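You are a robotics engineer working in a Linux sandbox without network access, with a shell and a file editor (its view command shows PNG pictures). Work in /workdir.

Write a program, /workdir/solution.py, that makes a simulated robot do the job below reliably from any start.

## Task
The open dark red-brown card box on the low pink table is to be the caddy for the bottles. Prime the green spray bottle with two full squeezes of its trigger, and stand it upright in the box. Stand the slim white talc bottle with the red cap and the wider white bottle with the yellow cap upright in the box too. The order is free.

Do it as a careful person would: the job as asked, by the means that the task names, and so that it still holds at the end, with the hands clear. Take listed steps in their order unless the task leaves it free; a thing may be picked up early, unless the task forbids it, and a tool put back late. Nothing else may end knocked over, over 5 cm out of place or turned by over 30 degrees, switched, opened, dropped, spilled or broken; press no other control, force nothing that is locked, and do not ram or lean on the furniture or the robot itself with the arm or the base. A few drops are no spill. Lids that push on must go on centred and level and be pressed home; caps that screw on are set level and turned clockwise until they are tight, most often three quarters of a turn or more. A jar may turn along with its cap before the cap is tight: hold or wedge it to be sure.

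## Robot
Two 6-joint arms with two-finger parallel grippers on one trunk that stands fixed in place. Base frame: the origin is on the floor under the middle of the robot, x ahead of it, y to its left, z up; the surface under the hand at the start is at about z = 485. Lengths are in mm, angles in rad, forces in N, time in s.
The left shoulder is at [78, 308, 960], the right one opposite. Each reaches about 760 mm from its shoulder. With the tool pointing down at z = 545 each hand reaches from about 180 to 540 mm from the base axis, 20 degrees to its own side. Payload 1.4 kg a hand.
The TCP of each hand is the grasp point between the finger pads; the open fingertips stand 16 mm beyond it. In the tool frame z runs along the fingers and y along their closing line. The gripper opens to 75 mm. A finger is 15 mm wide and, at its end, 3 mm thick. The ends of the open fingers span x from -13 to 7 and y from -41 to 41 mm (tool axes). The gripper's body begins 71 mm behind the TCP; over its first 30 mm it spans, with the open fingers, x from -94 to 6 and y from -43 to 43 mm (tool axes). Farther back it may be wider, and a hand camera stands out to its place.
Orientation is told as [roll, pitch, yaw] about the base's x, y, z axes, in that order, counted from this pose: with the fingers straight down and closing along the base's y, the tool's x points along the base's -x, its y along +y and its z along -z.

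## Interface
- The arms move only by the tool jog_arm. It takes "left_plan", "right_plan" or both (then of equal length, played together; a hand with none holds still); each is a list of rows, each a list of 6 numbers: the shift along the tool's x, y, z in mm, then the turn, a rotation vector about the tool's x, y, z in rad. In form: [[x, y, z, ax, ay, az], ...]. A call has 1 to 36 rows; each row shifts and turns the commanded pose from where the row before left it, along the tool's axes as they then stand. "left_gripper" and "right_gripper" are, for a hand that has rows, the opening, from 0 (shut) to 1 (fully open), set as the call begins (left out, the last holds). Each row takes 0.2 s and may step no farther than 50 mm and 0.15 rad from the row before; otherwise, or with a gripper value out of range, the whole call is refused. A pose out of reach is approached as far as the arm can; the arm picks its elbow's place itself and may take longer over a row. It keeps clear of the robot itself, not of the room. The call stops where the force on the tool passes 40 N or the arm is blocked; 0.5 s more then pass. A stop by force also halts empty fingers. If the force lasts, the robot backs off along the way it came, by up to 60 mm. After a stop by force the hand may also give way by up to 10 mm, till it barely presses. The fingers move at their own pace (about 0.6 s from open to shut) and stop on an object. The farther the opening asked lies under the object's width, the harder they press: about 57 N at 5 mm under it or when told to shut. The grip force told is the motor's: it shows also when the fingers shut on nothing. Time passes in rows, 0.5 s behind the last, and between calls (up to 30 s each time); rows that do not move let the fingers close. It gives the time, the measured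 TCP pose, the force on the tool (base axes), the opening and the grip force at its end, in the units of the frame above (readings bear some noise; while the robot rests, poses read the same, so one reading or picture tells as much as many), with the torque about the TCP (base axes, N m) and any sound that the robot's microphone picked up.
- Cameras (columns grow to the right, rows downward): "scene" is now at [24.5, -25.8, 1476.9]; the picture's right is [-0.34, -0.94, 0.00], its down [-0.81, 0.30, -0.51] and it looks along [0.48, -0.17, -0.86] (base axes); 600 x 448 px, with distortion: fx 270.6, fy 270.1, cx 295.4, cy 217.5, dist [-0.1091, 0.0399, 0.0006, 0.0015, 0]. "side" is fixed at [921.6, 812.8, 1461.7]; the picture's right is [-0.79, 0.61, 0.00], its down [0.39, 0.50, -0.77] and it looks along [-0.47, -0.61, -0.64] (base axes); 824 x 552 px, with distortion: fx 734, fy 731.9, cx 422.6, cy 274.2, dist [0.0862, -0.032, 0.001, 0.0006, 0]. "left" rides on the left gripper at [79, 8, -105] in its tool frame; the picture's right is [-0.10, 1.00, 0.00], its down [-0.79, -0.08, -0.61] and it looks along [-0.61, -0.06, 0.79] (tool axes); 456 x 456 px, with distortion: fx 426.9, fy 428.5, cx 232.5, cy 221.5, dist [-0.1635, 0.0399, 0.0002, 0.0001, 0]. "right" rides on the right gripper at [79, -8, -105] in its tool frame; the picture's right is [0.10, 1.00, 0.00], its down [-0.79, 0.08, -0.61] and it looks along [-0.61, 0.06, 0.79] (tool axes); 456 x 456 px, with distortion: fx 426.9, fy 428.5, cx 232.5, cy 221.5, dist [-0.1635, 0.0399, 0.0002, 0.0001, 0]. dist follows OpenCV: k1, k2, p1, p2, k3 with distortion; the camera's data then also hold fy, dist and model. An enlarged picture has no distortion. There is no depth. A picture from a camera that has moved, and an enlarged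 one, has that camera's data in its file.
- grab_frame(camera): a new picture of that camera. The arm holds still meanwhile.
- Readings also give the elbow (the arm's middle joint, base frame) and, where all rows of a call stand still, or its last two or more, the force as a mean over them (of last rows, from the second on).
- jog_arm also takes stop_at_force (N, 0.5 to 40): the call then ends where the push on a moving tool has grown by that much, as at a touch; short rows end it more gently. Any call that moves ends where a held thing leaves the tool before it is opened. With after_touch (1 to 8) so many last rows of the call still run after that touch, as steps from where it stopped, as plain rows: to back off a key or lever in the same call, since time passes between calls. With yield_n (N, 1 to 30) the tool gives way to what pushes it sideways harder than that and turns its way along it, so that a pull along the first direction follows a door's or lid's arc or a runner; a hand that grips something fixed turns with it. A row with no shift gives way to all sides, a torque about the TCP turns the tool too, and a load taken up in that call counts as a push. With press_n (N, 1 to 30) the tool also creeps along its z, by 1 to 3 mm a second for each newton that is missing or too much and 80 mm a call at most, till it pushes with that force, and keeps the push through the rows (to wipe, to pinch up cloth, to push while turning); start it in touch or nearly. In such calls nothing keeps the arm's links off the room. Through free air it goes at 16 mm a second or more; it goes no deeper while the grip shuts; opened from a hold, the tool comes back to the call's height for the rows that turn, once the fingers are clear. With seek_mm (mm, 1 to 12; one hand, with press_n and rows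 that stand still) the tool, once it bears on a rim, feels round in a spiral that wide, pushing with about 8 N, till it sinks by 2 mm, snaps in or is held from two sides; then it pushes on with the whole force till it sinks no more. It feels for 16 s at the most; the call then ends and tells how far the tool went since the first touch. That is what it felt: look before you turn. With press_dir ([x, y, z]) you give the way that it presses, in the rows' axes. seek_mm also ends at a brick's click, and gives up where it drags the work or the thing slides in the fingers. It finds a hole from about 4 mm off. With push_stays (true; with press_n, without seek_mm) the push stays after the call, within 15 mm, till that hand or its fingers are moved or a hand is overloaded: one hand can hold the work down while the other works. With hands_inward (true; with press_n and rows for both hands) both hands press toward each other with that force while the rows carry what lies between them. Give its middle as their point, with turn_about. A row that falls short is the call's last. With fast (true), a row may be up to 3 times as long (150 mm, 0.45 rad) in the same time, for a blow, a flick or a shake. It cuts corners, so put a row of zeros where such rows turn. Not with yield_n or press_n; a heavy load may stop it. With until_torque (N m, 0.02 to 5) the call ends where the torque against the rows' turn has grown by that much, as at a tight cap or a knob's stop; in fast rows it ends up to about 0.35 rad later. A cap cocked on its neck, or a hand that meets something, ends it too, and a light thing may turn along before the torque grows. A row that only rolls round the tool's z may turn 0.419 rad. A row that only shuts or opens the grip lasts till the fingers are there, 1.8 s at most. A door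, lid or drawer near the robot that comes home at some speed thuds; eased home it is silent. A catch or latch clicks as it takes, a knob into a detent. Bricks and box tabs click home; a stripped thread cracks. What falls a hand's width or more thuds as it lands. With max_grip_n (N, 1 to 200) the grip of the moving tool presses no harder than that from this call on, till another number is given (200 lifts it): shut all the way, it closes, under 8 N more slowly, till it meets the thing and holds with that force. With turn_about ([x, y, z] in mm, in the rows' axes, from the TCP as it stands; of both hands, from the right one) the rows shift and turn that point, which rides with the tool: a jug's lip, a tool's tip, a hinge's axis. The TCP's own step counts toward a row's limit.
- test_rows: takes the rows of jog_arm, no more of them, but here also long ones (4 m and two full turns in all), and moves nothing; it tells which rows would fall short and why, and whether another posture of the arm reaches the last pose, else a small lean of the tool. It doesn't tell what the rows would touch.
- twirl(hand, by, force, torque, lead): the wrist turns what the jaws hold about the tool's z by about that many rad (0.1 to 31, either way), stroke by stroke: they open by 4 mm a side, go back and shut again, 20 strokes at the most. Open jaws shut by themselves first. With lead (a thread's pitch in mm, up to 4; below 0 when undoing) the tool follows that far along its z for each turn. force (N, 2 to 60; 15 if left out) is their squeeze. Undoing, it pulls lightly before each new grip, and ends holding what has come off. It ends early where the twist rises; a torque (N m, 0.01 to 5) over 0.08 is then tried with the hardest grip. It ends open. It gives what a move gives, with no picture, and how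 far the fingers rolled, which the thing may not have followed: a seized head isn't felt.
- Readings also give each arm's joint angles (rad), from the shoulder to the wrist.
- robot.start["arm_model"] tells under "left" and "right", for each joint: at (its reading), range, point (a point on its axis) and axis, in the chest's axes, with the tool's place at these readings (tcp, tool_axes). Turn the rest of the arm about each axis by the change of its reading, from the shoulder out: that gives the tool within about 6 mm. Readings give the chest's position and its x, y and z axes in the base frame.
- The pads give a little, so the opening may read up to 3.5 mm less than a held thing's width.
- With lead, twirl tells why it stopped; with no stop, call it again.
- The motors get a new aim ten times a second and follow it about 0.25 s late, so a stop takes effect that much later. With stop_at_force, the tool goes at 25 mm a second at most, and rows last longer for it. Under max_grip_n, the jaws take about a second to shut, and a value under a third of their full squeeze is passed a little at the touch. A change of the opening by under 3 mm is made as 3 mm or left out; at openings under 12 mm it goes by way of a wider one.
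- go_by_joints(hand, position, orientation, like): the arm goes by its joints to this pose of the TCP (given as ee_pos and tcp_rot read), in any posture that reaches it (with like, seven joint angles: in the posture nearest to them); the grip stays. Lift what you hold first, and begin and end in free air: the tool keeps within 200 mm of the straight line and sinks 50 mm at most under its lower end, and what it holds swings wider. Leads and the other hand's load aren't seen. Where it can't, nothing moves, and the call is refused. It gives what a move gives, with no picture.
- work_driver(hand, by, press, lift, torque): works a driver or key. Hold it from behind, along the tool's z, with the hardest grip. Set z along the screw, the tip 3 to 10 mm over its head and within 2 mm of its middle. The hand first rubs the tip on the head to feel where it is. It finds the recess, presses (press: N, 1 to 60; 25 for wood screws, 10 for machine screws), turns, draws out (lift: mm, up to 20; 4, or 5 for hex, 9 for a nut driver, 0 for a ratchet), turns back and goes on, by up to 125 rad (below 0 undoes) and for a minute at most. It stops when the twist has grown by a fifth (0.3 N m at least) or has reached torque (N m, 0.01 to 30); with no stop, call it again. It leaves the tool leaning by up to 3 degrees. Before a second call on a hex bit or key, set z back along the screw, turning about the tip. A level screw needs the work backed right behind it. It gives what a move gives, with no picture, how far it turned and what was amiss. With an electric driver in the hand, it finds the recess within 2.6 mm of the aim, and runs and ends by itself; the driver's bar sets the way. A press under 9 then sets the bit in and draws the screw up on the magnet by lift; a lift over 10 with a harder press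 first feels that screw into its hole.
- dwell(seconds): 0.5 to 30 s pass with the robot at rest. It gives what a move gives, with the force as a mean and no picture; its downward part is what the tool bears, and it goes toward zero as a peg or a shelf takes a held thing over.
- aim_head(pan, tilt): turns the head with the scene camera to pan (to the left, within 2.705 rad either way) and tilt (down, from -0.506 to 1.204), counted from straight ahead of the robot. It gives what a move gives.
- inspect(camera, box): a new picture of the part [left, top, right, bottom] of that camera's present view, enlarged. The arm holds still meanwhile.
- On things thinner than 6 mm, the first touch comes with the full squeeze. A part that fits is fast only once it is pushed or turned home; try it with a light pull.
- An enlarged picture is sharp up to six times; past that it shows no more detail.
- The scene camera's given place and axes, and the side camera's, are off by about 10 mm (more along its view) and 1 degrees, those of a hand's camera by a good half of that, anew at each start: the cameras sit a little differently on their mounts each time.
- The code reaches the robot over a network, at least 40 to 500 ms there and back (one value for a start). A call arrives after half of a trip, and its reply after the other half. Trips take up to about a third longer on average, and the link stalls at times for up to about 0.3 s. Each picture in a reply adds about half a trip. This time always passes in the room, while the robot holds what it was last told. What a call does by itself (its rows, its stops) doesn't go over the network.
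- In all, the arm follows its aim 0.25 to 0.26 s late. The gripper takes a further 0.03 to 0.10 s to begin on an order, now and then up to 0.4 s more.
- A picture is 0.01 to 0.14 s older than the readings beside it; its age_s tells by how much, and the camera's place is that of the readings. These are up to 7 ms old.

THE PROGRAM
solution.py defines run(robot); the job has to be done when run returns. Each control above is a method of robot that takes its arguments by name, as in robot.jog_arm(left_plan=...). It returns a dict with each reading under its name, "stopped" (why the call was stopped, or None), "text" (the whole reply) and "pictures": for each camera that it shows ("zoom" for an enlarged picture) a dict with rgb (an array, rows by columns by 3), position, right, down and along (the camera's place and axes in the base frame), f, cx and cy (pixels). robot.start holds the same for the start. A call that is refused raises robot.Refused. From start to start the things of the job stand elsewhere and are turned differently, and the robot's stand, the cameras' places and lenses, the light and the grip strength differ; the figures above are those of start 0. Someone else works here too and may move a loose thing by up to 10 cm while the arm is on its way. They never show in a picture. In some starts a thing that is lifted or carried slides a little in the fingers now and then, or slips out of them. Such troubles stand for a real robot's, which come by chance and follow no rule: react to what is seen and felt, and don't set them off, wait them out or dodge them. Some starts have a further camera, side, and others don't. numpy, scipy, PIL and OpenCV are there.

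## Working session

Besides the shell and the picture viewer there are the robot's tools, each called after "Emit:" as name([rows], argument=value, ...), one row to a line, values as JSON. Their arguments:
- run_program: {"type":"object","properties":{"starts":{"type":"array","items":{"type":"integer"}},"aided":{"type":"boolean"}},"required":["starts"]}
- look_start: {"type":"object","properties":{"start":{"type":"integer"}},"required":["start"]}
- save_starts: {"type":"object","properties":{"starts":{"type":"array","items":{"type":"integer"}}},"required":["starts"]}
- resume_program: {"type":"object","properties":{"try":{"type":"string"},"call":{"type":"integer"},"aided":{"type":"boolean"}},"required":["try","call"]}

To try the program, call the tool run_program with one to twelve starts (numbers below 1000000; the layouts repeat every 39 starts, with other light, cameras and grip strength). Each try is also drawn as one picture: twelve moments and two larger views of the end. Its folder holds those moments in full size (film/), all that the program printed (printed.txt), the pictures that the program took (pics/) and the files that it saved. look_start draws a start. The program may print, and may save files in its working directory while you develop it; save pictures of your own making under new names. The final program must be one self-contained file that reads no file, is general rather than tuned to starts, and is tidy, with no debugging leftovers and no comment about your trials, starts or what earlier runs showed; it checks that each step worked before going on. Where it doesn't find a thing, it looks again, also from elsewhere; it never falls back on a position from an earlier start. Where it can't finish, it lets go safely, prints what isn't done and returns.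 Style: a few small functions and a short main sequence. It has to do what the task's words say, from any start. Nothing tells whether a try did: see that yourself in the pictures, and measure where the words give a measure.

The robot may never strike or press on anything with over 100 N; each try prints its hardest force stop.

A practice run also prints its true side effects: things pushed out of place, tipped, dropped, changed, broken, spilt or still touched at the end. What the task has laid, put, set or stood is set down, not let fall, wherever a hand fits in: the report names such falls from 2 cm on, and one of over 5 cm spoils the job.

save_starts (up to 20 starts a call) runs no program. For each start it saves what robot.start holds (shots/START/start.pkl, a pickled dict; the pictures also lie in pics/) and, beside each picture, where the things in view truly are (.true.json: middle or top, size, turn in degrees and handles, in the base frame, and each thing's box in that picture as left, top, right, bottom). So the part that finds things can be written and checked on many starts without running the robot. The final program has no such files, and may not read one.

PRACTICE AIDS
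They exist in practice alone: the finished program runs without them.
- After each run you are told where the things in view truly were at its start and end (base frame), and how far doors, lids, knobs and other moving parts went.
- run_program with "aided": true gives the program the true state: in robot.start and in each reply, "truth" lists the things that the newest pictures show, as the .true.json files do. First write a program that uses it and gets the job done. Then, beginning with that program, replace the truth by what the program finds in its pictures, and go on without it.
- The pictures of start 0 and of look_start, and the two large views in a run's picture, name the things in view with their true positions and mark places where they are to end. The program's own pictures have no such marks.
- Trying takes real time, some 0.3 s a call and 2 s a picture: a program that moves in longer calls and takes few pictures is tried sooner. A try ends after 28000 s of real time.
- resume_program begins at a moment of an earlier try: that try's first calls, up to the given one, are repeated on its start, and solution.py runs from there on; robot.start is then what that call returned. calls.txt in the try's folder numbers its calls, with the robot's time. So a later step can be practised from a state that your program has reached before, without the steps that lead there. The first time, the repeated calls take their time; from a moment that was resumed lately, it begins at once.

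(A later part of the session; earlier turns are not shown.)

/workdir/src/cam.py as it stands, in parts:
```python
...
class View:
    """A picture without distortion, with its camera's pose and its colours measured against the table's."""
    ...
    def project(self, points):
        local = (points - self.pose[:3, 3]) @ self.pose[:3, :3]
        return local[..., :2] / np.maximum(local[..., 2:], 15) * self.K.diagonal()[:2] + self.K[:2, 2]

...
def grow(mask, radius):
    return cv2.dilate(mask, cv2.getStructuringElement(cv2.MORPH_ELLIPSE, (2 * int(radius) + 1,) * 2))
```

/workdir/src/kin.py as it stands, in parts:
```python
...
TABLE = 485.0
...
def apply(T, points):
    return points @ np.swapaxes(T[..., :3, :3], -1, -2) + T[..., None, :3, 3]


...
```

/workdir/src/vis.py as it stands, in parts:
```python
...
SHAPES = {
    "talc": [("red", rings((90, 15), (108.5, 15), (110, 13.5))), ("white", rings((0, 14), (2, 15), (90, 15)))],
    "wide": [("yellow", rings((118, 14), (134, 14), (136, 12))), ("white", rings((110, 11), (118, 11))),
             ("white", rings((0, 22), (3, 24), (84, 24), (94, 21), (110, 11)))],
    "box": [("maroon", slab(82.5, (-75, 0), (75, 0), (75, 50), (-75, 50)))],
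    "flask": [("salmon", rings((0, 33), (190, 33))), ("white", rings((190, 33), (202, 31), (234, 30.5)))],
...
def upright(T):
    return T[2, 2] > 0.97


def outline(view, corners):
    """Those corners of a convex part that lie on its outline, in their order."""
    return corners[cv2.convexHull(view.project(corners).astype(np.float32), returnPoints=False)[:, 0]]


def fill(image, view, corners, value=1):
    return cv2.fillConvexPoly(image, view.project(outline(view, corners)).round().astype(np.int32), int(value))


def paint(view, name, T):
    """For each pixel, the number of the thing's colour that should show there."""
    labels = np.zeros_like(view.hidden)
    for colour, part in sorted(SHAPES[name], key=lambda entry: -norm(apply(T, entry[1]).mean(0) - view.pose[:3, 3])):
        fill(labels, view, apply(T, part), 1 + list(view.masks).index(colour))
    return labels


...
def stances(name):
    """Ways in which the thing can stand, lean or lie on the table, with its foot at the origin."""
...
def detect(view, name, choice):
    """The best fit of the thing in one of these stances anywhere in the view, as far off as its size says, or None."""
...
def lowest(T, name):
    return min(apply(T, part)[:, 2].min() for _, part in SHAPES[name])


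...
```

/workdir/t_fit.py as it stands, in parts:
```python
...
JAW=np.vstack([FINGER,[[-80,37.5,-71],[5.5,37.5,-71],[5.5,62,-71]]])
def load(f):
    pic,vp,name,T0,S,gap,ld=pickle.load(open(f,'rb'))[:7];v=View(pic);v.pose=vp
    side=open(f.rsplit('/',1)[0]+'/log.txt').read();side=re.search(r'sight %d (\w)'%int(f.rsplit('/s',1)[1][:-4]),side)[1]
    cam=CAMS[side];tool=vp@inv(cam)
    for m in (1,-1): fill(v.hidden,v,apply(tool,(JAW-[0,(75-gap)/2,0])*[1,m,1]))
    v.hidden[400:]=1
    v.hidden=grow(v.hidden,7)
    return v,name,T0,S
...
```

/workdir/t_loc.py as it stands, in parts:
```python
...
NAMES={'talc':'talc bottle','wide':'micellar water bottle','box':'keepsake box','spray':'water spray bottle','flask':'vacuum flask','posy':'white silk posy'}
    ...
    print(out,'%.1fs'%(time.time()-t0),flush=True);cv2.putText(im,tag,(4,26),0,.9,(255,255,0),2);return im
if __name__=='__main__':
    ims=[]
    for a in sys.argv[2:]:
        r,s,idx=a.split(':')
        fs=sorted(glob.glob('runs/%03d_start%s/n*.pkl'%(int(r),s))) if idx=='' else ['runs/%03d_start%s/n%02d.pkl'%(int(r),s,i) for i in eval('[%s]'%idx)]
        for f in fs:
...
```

View /workdir/pics/z.png

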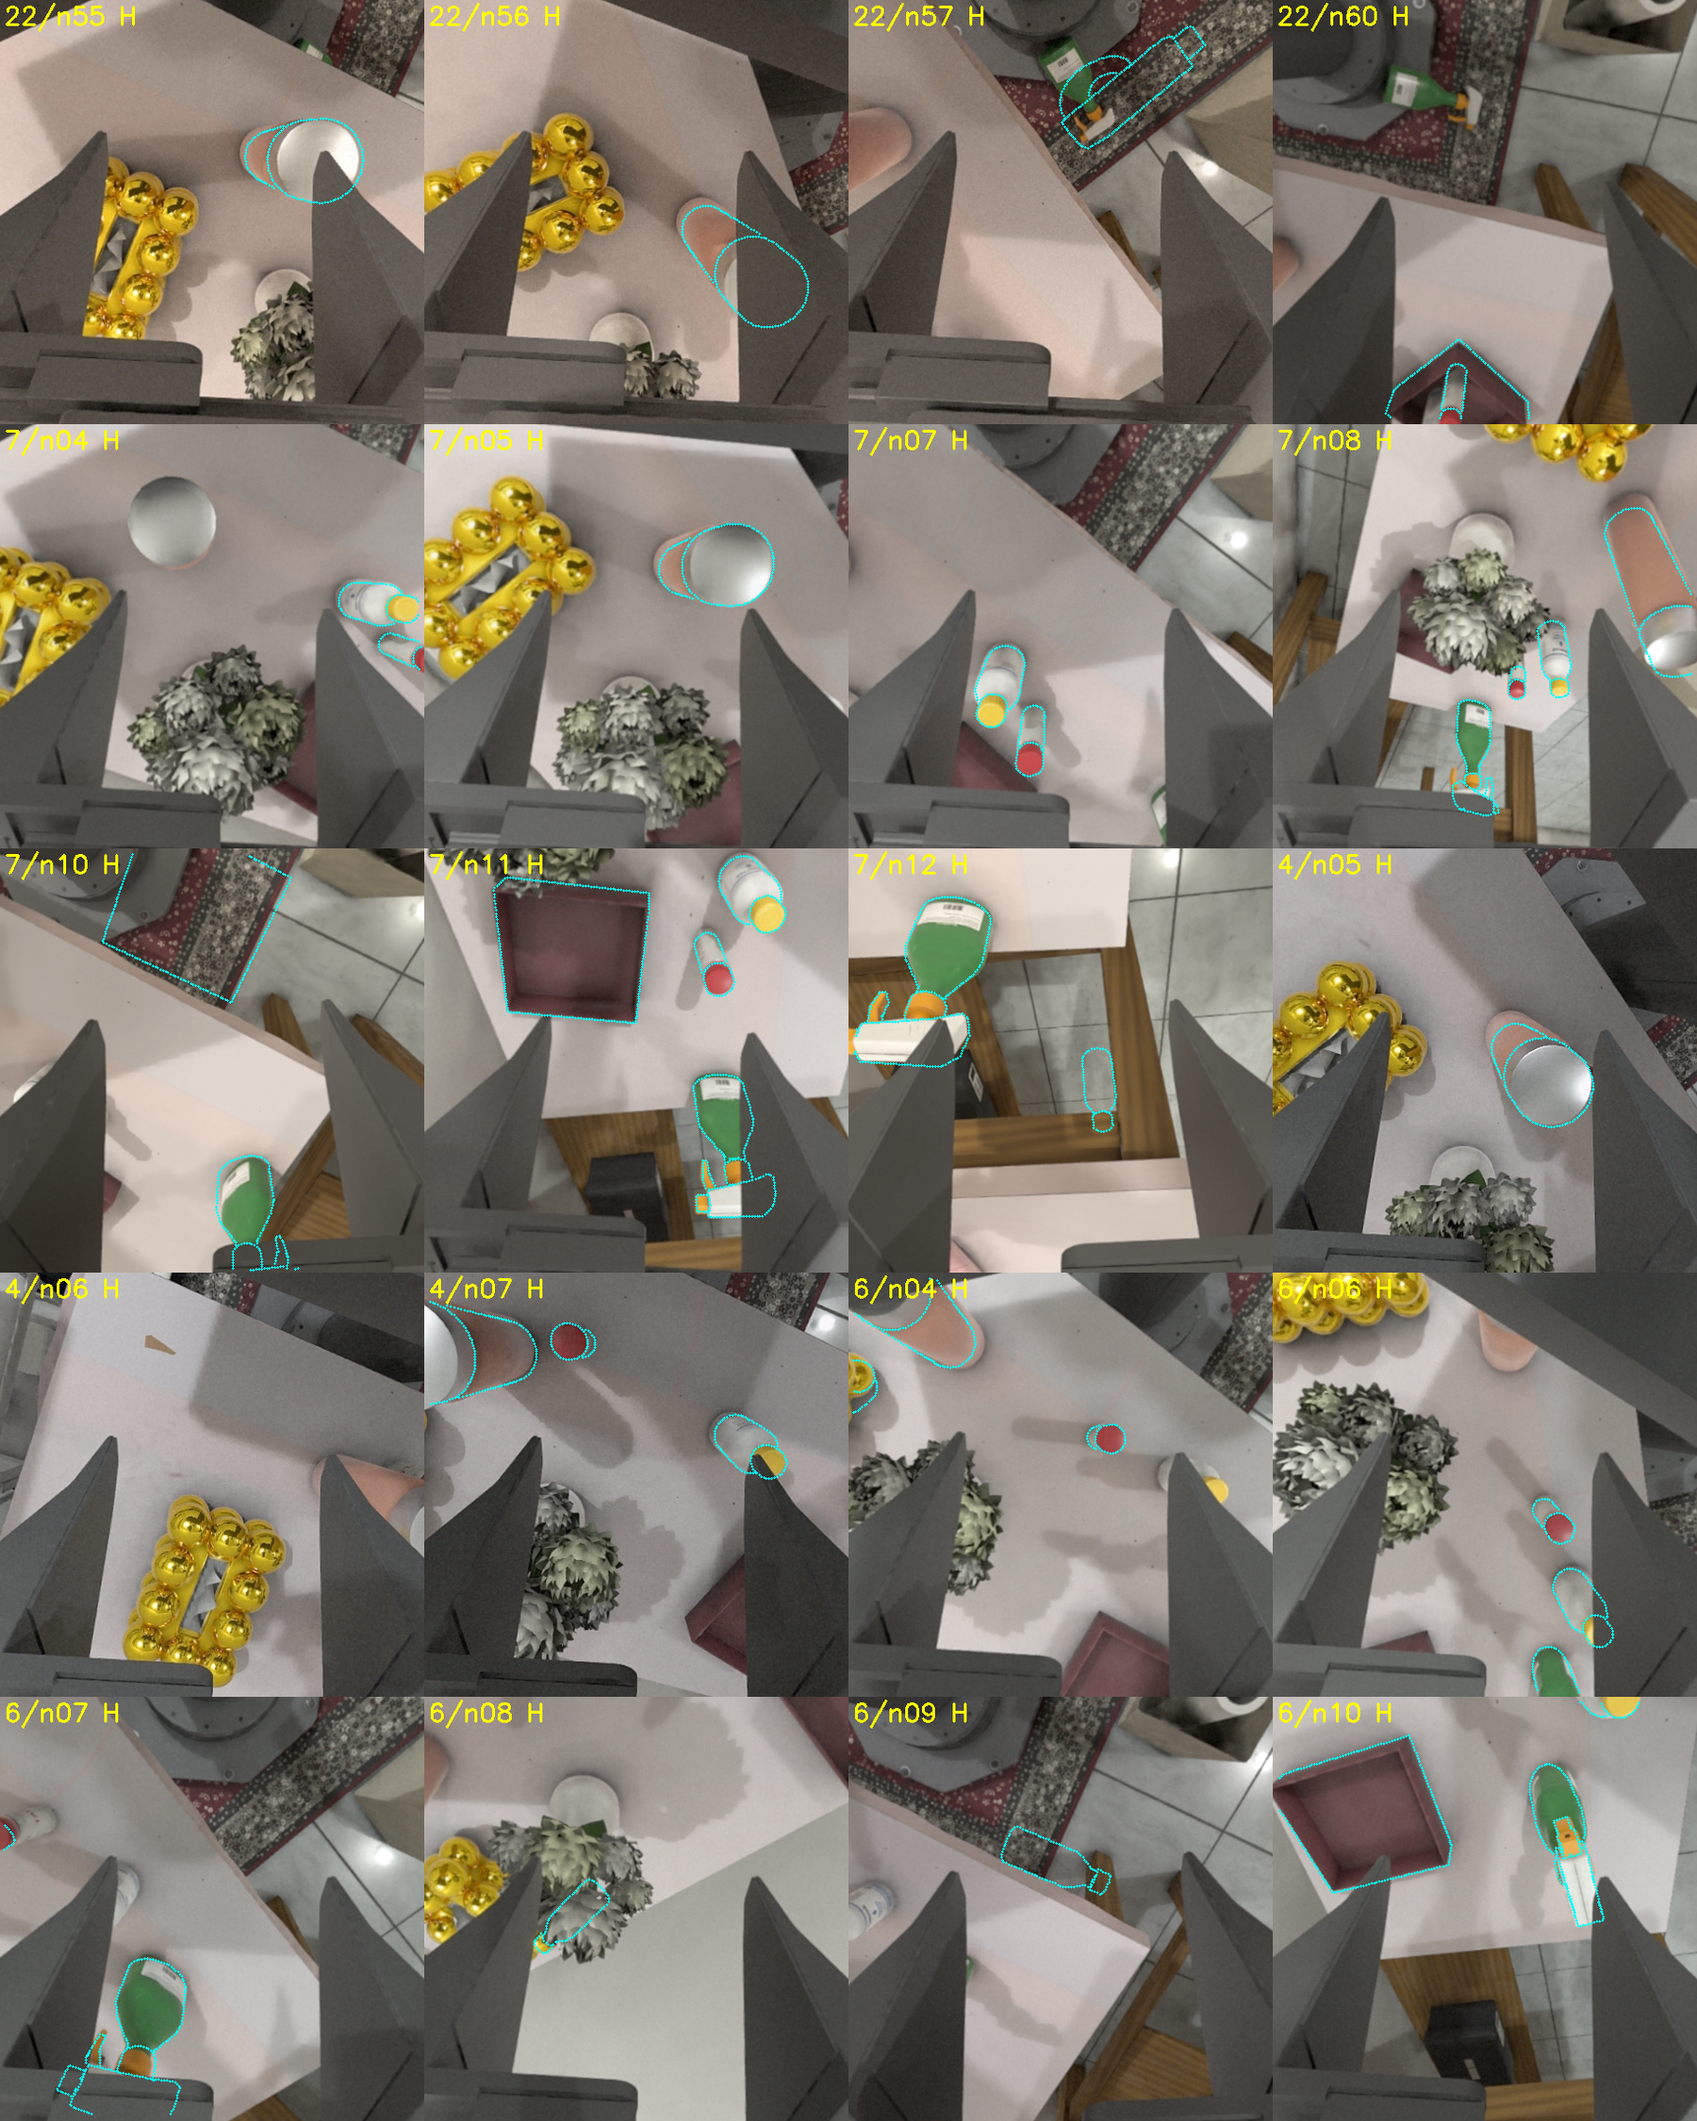

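```bash
cd /workdir && export OMP_NUM_THREADS=1 && cat > t_sc.py <<'EOF'
exec(open('t_loc.py').read().split("if __name__=='__main__':\n    ims=[]\n    for a in sys.argv[2:]:\n        r,s,idx=a.split(':')\n        fs")[0])
def agree(v,n,T):
    L=paint(v,n,T)*(1-v.hidden);out={}
    for i,(c,m) in enumerate(v.masks.items()):
        ins=(L==i+1)
        if ins.sum(): out[c]=(m*ins).sum()/ins.sum()
    return out,(L>0).sum()/max(1,sum(cv2.contourArea(v.project(outline(v,apply(T,np.vstack([p for _,p in SHAPES[n]])))).astype(np.float32)) for _ in [0]))
rows=[]
for f in sorted(glob.glob('runs/011*/n*.pkl')):
    pic,vp,T=pickle.load(open(f,'rb'))[:3];v=View(pic);v.pose=vp
    if 'dist' in pic:
        side=min('lr',key=lambda s:0 if (s=='l')==(False) else 1)
        tool=vp@inv(CAMS['r'])
        for m in (1,-1): fill(v.hidden,v,apply(tool,JAW*[1,m,1]))
        v.hidden[400:]=1;v.hidden=grow(v.hidden,9)
    elif not re.search('n01|n21|n100|n61|n44',f): continue
    for n in ('talc','wide','spray','box','flask'):
        for up in (1,0):
            F=detect(v,n,[S for S in stances(n) if upright(S)==up])
            if F is None or F.match<0.25: continue
            t=T.get(NAMES[n]);c=apply(F.pose,np.array([[0,0,{'spray':112,'talc':55,'wide':68}.get(n,0)]]))[0]
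            d=norm(c[:2]-t['centre'][:2]) if t else -1
            a,vis=agree(v,n,F.pose)
            rows.append((n,d>70,up,F.match,'%s %s up%d q%.2f d%4.0f vis%.2f %s z%.0f'%(f[10:-4].replace('tart',''),'H' if 'dist' in pic else ' ',up,F.match,d,vis,' '.join('%s%.2f'%(k[0],x) for k,x in a.items()),lowest(F.pose,n)-TABLE)))
for r in sorted(rows): print(r[0],'FALSE' if r[1] else '',r[4])
EOF
python t_sc.py
```

```text
box  7/n08 H up1 q0.33 d  19 vis0.94 m0.23 z-28
box  6/n04 H up1 q0.41 d  18 vis0.12 m0.34 z-0
box  7/n11 H up1 q0.67 d  13 vis0.98 m0.93 z-2
box  22/n62 H up1 q0.68 d  20 vis0.92 m0.48 z-14
box  1/n61   up1 q0.79 d  26 vis1.03 m0.49 z-9
box  6/n61   up1 q0.83 d  33 vis1.03 m0.83 z-13
box  22/n01   up1 q0.85 d  26 vis1.02 m0.93 z-9
box  6/n21   up1 q0.85 d  29 vis1.03 m0.92 z-8
box  7/n44   up1 q0.89 d  15 vis1.02 m0.94 z-14
box  7/n01   up1 q0.90 d  14 vis1.02 m0.94 z-12
box  1/n100   up1 q0.90 d  26 vis1.04 m0.65 z-12
box  12/n01   up1 q0.90 d   6 vis1.04 m0.94 z-13
box  6/n10 H up1 q0.91 d  27 vis0.89 m0.96 z-8
box  12/n44   up1 q0.92 d   6 vis1.04 m0.95 z-13
box  22/n60 H up1 q0.93 d  14 vis0.05 m0.86 z-1
box  6/n01   up1 q0.95 d  30 vis1.03 m0.95 z-8
box  1/n01   up1 q0.96 d  26 vis1.03 m0.96 z-10
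box  4/n01   up1 q0.96 d   8 vis1.02 m0.96 z-11
box  4/n100   up1 q0.97 d   8 vis1.02 m0.76 z-11
box  4/n44   up1 q0.97 d   8 vis1.02 m0.76 z-11
box  4/n61   up1 q0.97 d   8 vis1.02 m0.76 z-11
box FALSE 7/n10 H up1 q0.48 d 505 vis0.84 m0.27 z-19
box FALSE 6/n11 H up1 q0.65 d  72 vis0.13 m0.76 z-0
flask  6/n04 H up1 q0.47 d   3 vis0.47 s0.77 w1.00 z2
flask  4/n05 H up1 q0.49 d  12 vis0.94 s0.90 w1.00 z-6
flask  7/n05 H up1 q0.49 d  18 vis0.99 s0.60 w1.00 z-6
flask  4/n07 H up1 q0.50 d  15 vis0.41 s0.59 w0.99 z11
flask  22/n56 H up1 q0.50 d   7 vis0.34 s0.80 w1.00 z-8
flask  22/n55 H up1 q0.51 d  10 vis0.85 s0.68 w1.00 z-17
flask  4/n100   up1 q0.54 d  27 vis1.06 s0.54 w0.95 z-37
flask  4/n44   up1 q0.55 d  26 vis1.05 s0.54 w0.96 z-36
flask  7/n08 H up1 q0.56 d  22 vis0.75 s0.94 w1.00 z14
flask  4/n01   up1 q0.57 d  26 vis1.06 s0.54 w0.96 z-37
flask  4/n61   up1 q0.58 d  26 vis1.05 s0.55 w0.96 z-36
flask  22/n01   up1 q0.63 d  33 vis1.04 s0.75 w0.99 z-34
flask  12/n44   up1 q0.64 d  17 vis1.04 s0.81 w1.00 z-47
flask  12/n01   up1 q0.64 d  13 vis1.04 s0.75 w0.99 z-38
flask  1/n61   up1 q0.70 d  10 vis1.04 s0.84 w0.91 z-31
flask  1/n100   up1 q0.71 d  11 vis1.05 s0.84 w0.91 z-35
flask  1/n01   up1 q0.72 d  11 vis1.04 s0.87 w0.91 z-35
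spray  6/n06 H up0 q0.25 d  52 vis0.10 o0.00 g0.00 w1.00 z1
spray  6/n01   up0 q0.27 d  17 vis0.78 o0.00 g0.41 w0.98 z-29
spray  6/n61   up0 q0.27 d  50 vis0.82 o0.00 g0.39 w0.99 z-34
spray  1/n01   up0 q0.29 d  35 vis0.76 o0.00 g0.21 w0.94 z-13
spray  1/n61   up0 q0.32 d  48 vis0.85 o0.02 g0.36 w0.91 z-33
spray  22/n57 H up0 q0.34 d  50 vis0.70 o0.00 g0.16 w0.99 z-8
spray  7/n10 H up0 q0.36 d  69 vis0.36 g0.53 z-19
spray  1/n100   up0 q0.76 d  21 vis0.82 o0.40 g0.65 w0.95 z-5
spray  22/n57 H up1 q0.35 d  39 vis0.95 o0.00 g0.42 w0.71 z-1
spray  6/n11 H up1 q0.38 d  29 vis0.17 g0.56 z-2
spray  6/n07 H up1 q0.46 d  35 vis0.37 o0.58 g0.72 z-8
spray  6/n10 H up1 q0.47 d  15 vis0.80 o0.69 g0.63 w0.96 z16
spray  7/n10 H up1 q0.53 d  31 vis0.24 g0.64 z3
spray  7/n12 H up1 q0.62 d  14 vis0.55 o0.85 g0.69 w0.98 z-4
spray  6/n61   up1 q0.66 d  35 vis0.92 o0.49 g0.66 w0.99 z-7
spray  7/n08 H up1 q0.67 d  23 vis0.57 o0.62 g0.63 w1.00 z-8
spray  1/n01   up1 q0.67 d  26 vis0.97 o0.25 g0.61 w0.97 z4
spray  1/n61   up1 q0.69 d  18 vis0.88 o0.46 g0.57 w0.96 z-2
spray  6/n01   up1 q0.70 d  37 vis0.91 o0.50 g0.62 w0.98 z-9
spray  6/n21   up1 q0.71 d  37 vis0.91 o0.51 g0.63 w0.98 z-9
spray  4/n100   up1 q0.72 d   8 vis0.87 o0.47 g0.64 w0.99 z-8
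spray  4/n44   up1 q0.72 d   8 vis0.87 o0.46 g0.64 w0.99 z-7
spray  4/n61   up1 q0.72 d   8 vis0.87 o0.46 g0.63 w0.99 z-7
spray  4/n01   up1 q0.73 d   8 vis0.87 o0.45 g0.64 w0.99 z-8
spray  12/n44   up1 q0.74 d  22 vis0.86 o0.57 g0.57 w0.98 z7
spray  12/n01   up1 q0.74 d  22 vis0.85 o0.60 g0.57 w0.97 z7
spray  7/n44   up1 q0.79 d   5 vis0.84 o0.78 g0.63 w0.96 z6
spray  22/n01   up1 q0.79 d  19 vis0.98 o0.59 g0.71 w0.95 z5
spray  7/n01   up1 q0.80 d   6 vis0.85 o0.78 g0.62 w0.97 z5
spray  7/n11 H up1 q0.83 d  24 vis0.35 o0.79 g0.63 w0.98 z7
spray FALSE 22/n60 H up0 q0.27 d 124 vis0.51 o0.00 g0.16 w1.00 z-6
spray FALSE 6/n21   up0 q0.29 d  78 vis0.80 o0.00 g0.39 w0.91 z-31
spray FALSE 4/n100   up0 q0.30 d  80 vis0.82 o0.00 g0.40 w0.96 z-15
spray FALSE 4/n01   up0 q0.31 d  81 vis0.82 o0.00 g0.40 w0.93 z-16
spray FALSE 6/n07 H up0 q0.31 d 101 vis0.59 o0.16 g0.66 z-16
spray FALSE 4/n44   up0 q0.31 d  75 vis0.82 o0.00 g0.41 w0.99 z-19
spray FALSE 4/n61   up0 q0.32 d  84 vis0.82 o0.00 g0.41 w0.96 z-21
spray FALSE 22/n01   up0 q0.32 d  90 vis0.82 o0.00 g0.39 w0.68 z-3
spray FALSE 7/n12 H up0 q0.34 d  74 vis0.58 o0.00 g0.59 w0.37 z14
spray FALSE 12/n01   up0 q0.37 d  82 vis0.87 o0.09 g0.48 w0.99 z-40
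spray FALSE 12/n44   up0 q0.38 d  81 vis0.87 o0.10 g0.47 w1.00 z-34
spray FALSE 7/n44   up0 q0.42 d 106 vis0.88 o0.29 g0.59 w0.94 z-26
spray FALSE 7/n01   up0 q0.42 d 106 vis0.88 o0.28 g0.59 w0.94 z-26
spray FALSE 7/n08 H up0 q0.43 d 151 vis0.72 o0.50 g0.70 w0.69 z3
spray FALSE 7/n11 H up0 q0.62 d  90 vis0.46 o0.33 g0.64 w0.79 z-12
spray FALSE 1/n100   up1 q0.41 d  94 vis0.99 o0.00 g0.56 w0.72 z-18
talc  7/n11 H up0 q0.49 d  41 vis1.05 r0.93 w0.94 z6
talc  6/n21   up0 q0.51 d  41 vis1.07 r0.67 w0.99 z-17
talc  22/n60 H up0 q0.52 d  14 vis0.14 w0.61 z-1
talc  4/n07 H up0 q0.52 d  47 vis1.05 r0.81 w0.99 z2
talc  7/n07 H up0 q0.56 d  35 vis1.04 r0.91 w0.94 z-10
talc  6/n01   up0 q0.56 d  69 vis1.08 r0.73 w0.98 z-7
talc  22/n62 H up0 q0.57 d  57 vis1.06 r0.86 w0.94 z-5
talc  7/n04 H up0 q0.58 d  21 vis0.29 r0.00 w1.00 z-4
talc  6/n04 H up0 q0.60 d  11 vis1.06 r0.89 w0.99 z-13
talc  6/n61   up0 q0.61 d  17 vis1.09 r0.92 w0.64 z-2
talc  1/n01   up0 q0.65 d  49 vis1.11 r0.72 w0.97 z-11
talc  7/n44   up0 q0.68 d  49 vis1.11 r0.80 w0.94 z-1
talc  7/n01   up0 q0.68 d  50 vis1.10 r0.80 w0.97 z-6
talc  1/n61   up0 q0.68 d  52 vis1.10 r0.71 w0.67 z-18
talc  1/n100   up0 q0.73 d  37 vis1.09 r0.70 w0.90 z10
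talc  22/n01   up0 q0.73 d  48 vis1.15 r0.78 w0.94 z-10
talc  12/n01   up0 q0.76 d  30 vis1.13 r0.76 w0.97 z-7
talc  7/n08 H up0 q0.78 d  51 vis1.10 r0.78 w0.97 z-7
talc  12/n44   up0 q0.80 d  28 vis1.15 r0.77 w0.90 z-6
talc  6/n07 H up1 q0.46 d  17 vis0.47 r0.16 w0.96 z8
talc  7/n08 H up1 q0.57 d  20 vis1.06 r0.75 w0.55 z-11
talc  6/n06 H up1 q0.59 d  26 vis1.04 r0.77 w0.94 z-19
talc  4/n07 H up1 q0.60 d  17 vis1.05 r0.79 w0.95 z-3
talc  7/n11 H up1 q0.61 d  15 vis1.05 r0.88 w0.96 z-15
talc  6/n21   up1 q0.63 d  23 vis1.11 r0.62 w0.99 z-10
talc  7/n07 H up1 q0.63 d  10 vis1.06 r0.91 w0.98 z-2
talc  22/n01   up1 q0.64 d  18 vis1.11 r0.76 w1.00 z-5
talc  1/n01   up1 q0.64 d  25 vis1.14 r0.64 w1.00 z-6
talc  7/n01   up1 q0.64 d  10 vis1.12 r0.73 w1.00 z-7
talc  6/n01   up1 q0.65 d  23 vis1.11 r0.62 w0.99 z-11
talc  7/n44   up1 q0.69 d   9 vis1.10 r0.74 w0.96 z-5
talc  1/n61   up1 q0.69 d  24 vis1.12 r0.66 w0.94 z-5
talc  12/n44   up1 q0.70 d  14 vis1.08 r0.74 w1.00 z-3
talc  7/n04 H up1 q0.70 d  20 vis0.43 w1.00 z7
talc  22/n62 H up1 q0.71 d  13 vis1.05 r0.80 w0.74 z6
talc  12/n01   up1 q0.72 d  14 vis1.08 r0.74 w1.00 z-2
talc  6/n04 H up1 q0.72 d  20 vis1.07 r0.88 w0.86 z-16
talc  1/n100   up1 q0.75 d  23 vis1.11 r0.68 w0.67 z-2
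talc  6/n61   up1 q0.84 d  31 vis1.13 r0.80 w0.91 z-5
talc FALSE 6/n06 H up0 q0.67 d  77 vis0.54 r0.82 w0.99 z0
wide  6/n06 H up0 q0.38 d  17 vis0.53 w0.99 z-11
wide  7/n07 H up0 q0.50 d  58 vis0.41 y0.92 w0.99 z11
wide  4/n44   up0 q0.53 d  16 vis1.02 y0.90 w0.76 z-11
wide  4/n100   up0 q0.56 d  16 vis1.01 y0.93 w0.76 z-10
wide  4/n61   up0 q0.56 d   8 vis1.03 y0.92 w0.75 z-23
wide  7/n11 H up0 q0.58 d  28 vis0.57 y0.92 w0.98 z-5
wide  22/n62 H up0 q0.58 d  58 vis0.40 y0.94 w0.29 z15
wide  22/n01   up0 q0.61 d  68 vis1.09 y0.85 w0.90 z-1
wide  1/n01   up0 q0.65 d  38 vis1.01 y0.69 w0.96 z-29
wide  7/n44   up0 q0.66 d  56 vis1.07 y0.75 w0.94 z-13
wide  1/n61   up0 q0.67 d  69 vis1.03 y0.90 w0.88 z-8
wide  12/n01   up0 q0.67 d  49 vis1.06 y0.73 w0.70 z-5
wide  12/n44   up0 q0.67 d  48 vis1.07 y0.72 w0.71 z-2
wide  7/n01   up0 q0.70 d  53 vis1.05 y0.71 w0.99 z-12
wide  4/n07 H up0 q0.76 d  38 vis0.08 y0.89 w0.92 z5
wide  6/n21   up0 q0.88 d  25 vis1.05 y0.64 w0.97 z7
wide  6/n61   up0 q0.93 d  26 vis1.05 y0.63 w0.98 z5
wide  6/n04 H up1 q0.62 d  18 vis0.02 y0.57 w1.00 z4
wide  6/n06 H up1 q0.63 d  22 vis0.33 w1.00 z9
wide  7/n08 H up1 q0.63 d  29 vis1.00 y0.74 w1.00 z-15
wide  6/n10 H up1 q0.64 d  12 vis0.07 y0.81 w1.00 z-1
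wide  7/n11 H up1 q0.64 d  15 vis0.98 y0.84 w1.00 z3
wide  4/n01   up1 q0.68 d   3 vis1.07 y0.68 w0.99 z-18
wide  7/n04 H up1 q0.69 d  15 vis0.89 y0.89 w0.98 z1
wide  7/n07 H up1 q0.70 d  17 vis1.02 y0.81 w1.00 z11
wide  6/n01   up1 q0.71 d  25 vis1.08 y0.71 w0.99 z-7
wide  1/n01   up1 q0.73 d  23 vis1.08 y0.61 w1.00 z-8
wide  22/n62 H up1 q0.77 d  12 vis1.00 y0.89 w0.96 z9
wide  22/n01   up1 q0.77 d  21 vis1.07 y0.78 w1.00 z-8
wide  12/n01   up1 q0.77 d  16 vis1.06 y0.72 w1.00 z-3
wide  12/n44   up1 q0.78 d  17 vis1.06 y0.69 w1.00 z-2
wide  7/n01   up1 q0.79 d  10 vis1.08 y0.68 w1.00 z-11
wide  7/n44   up1 q0.81 d  10 vis1.08 y0.70 w1.00 z-8
wide  4/n07 H up1 q0.81 d  25 vis0.58 y0.84 w1.00 z17
wide  4/n44   up1 q0.82 d   4 vis1.07 y0.85 w0.95 z2
wide  1/n100   up1 q0.82 d  26 vis1.07 y0.87 w0.91 z1
wide  4/n61   up1 q0.83 d   2 vis1.07 y0.86 w0.94 z6
wide  4/n100   up1 q0.84 d   2 vis1.08 y0.84 w0.95 z5
wide  1/n61   up1 q0.84 d  25 vis1.05 y0.85 w0.89 z8
wide FALSE 22/n63 H up0 q0.27 d 656 vis1.03 y0.16 w0.70 z-5
wide FALSE 22/n60 H up0 q0.28 d 500 vis0.67 y0.39 w0.75 z4
wide FALSE 6/n09 H up0 q0.33 d 283 vis0.97 y0.24 w0.84 z11
wide FALSE 7/n12 H up0 q0.37 d 611 vis1.02 y0.37 w1.00 z-1
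wide FALSE 6/n08 H up0 q0.56 d 425 vis0.36 y0.87 w0.77 z4
wide FALSE 4/n01   up0 q0.58 d  73 vis1.01 y0.89 w0.98 z6
wide FALSE 6/n01   up0 q0.60 d  99 vis1.03 y0.82 w0.97 z3
wide FALSE 1/n100   up0 q0.64 d  73 vis1.10 y0.90 w0.56 z0
wide FALSE 7/n08 H up0 q0.70 d 125 vis0.31 y0.90 w0.94 z-1
wide FALSE 6/n04 H up0 q0.78 d 432 vis0.06 y0.95 z2
wide FALSE 7/n04 H up0 q0.79 d  74 vis0.19 y0.96 w0.90 z16
wide FALSE 6/n10 H up0 q0.92 d  77 vis0.02 y0.88 z0
wide FALSE 6/n08 H up1 q0.39 d 459 vis0.56 y0.84 w0.76 z-10
wide FALSE 7/n12 H up1 q0.39 d 586 vis1.00 y0.48 w1.00 z11
wide FALSE 6/n61   up1 q0.41 d 487 vis1.04 y0.84 w0.83 z-5
wide FALSE 6/n21   up1 q0.41 d 486 vis1.02 y0.83 w0.84 z-2
```

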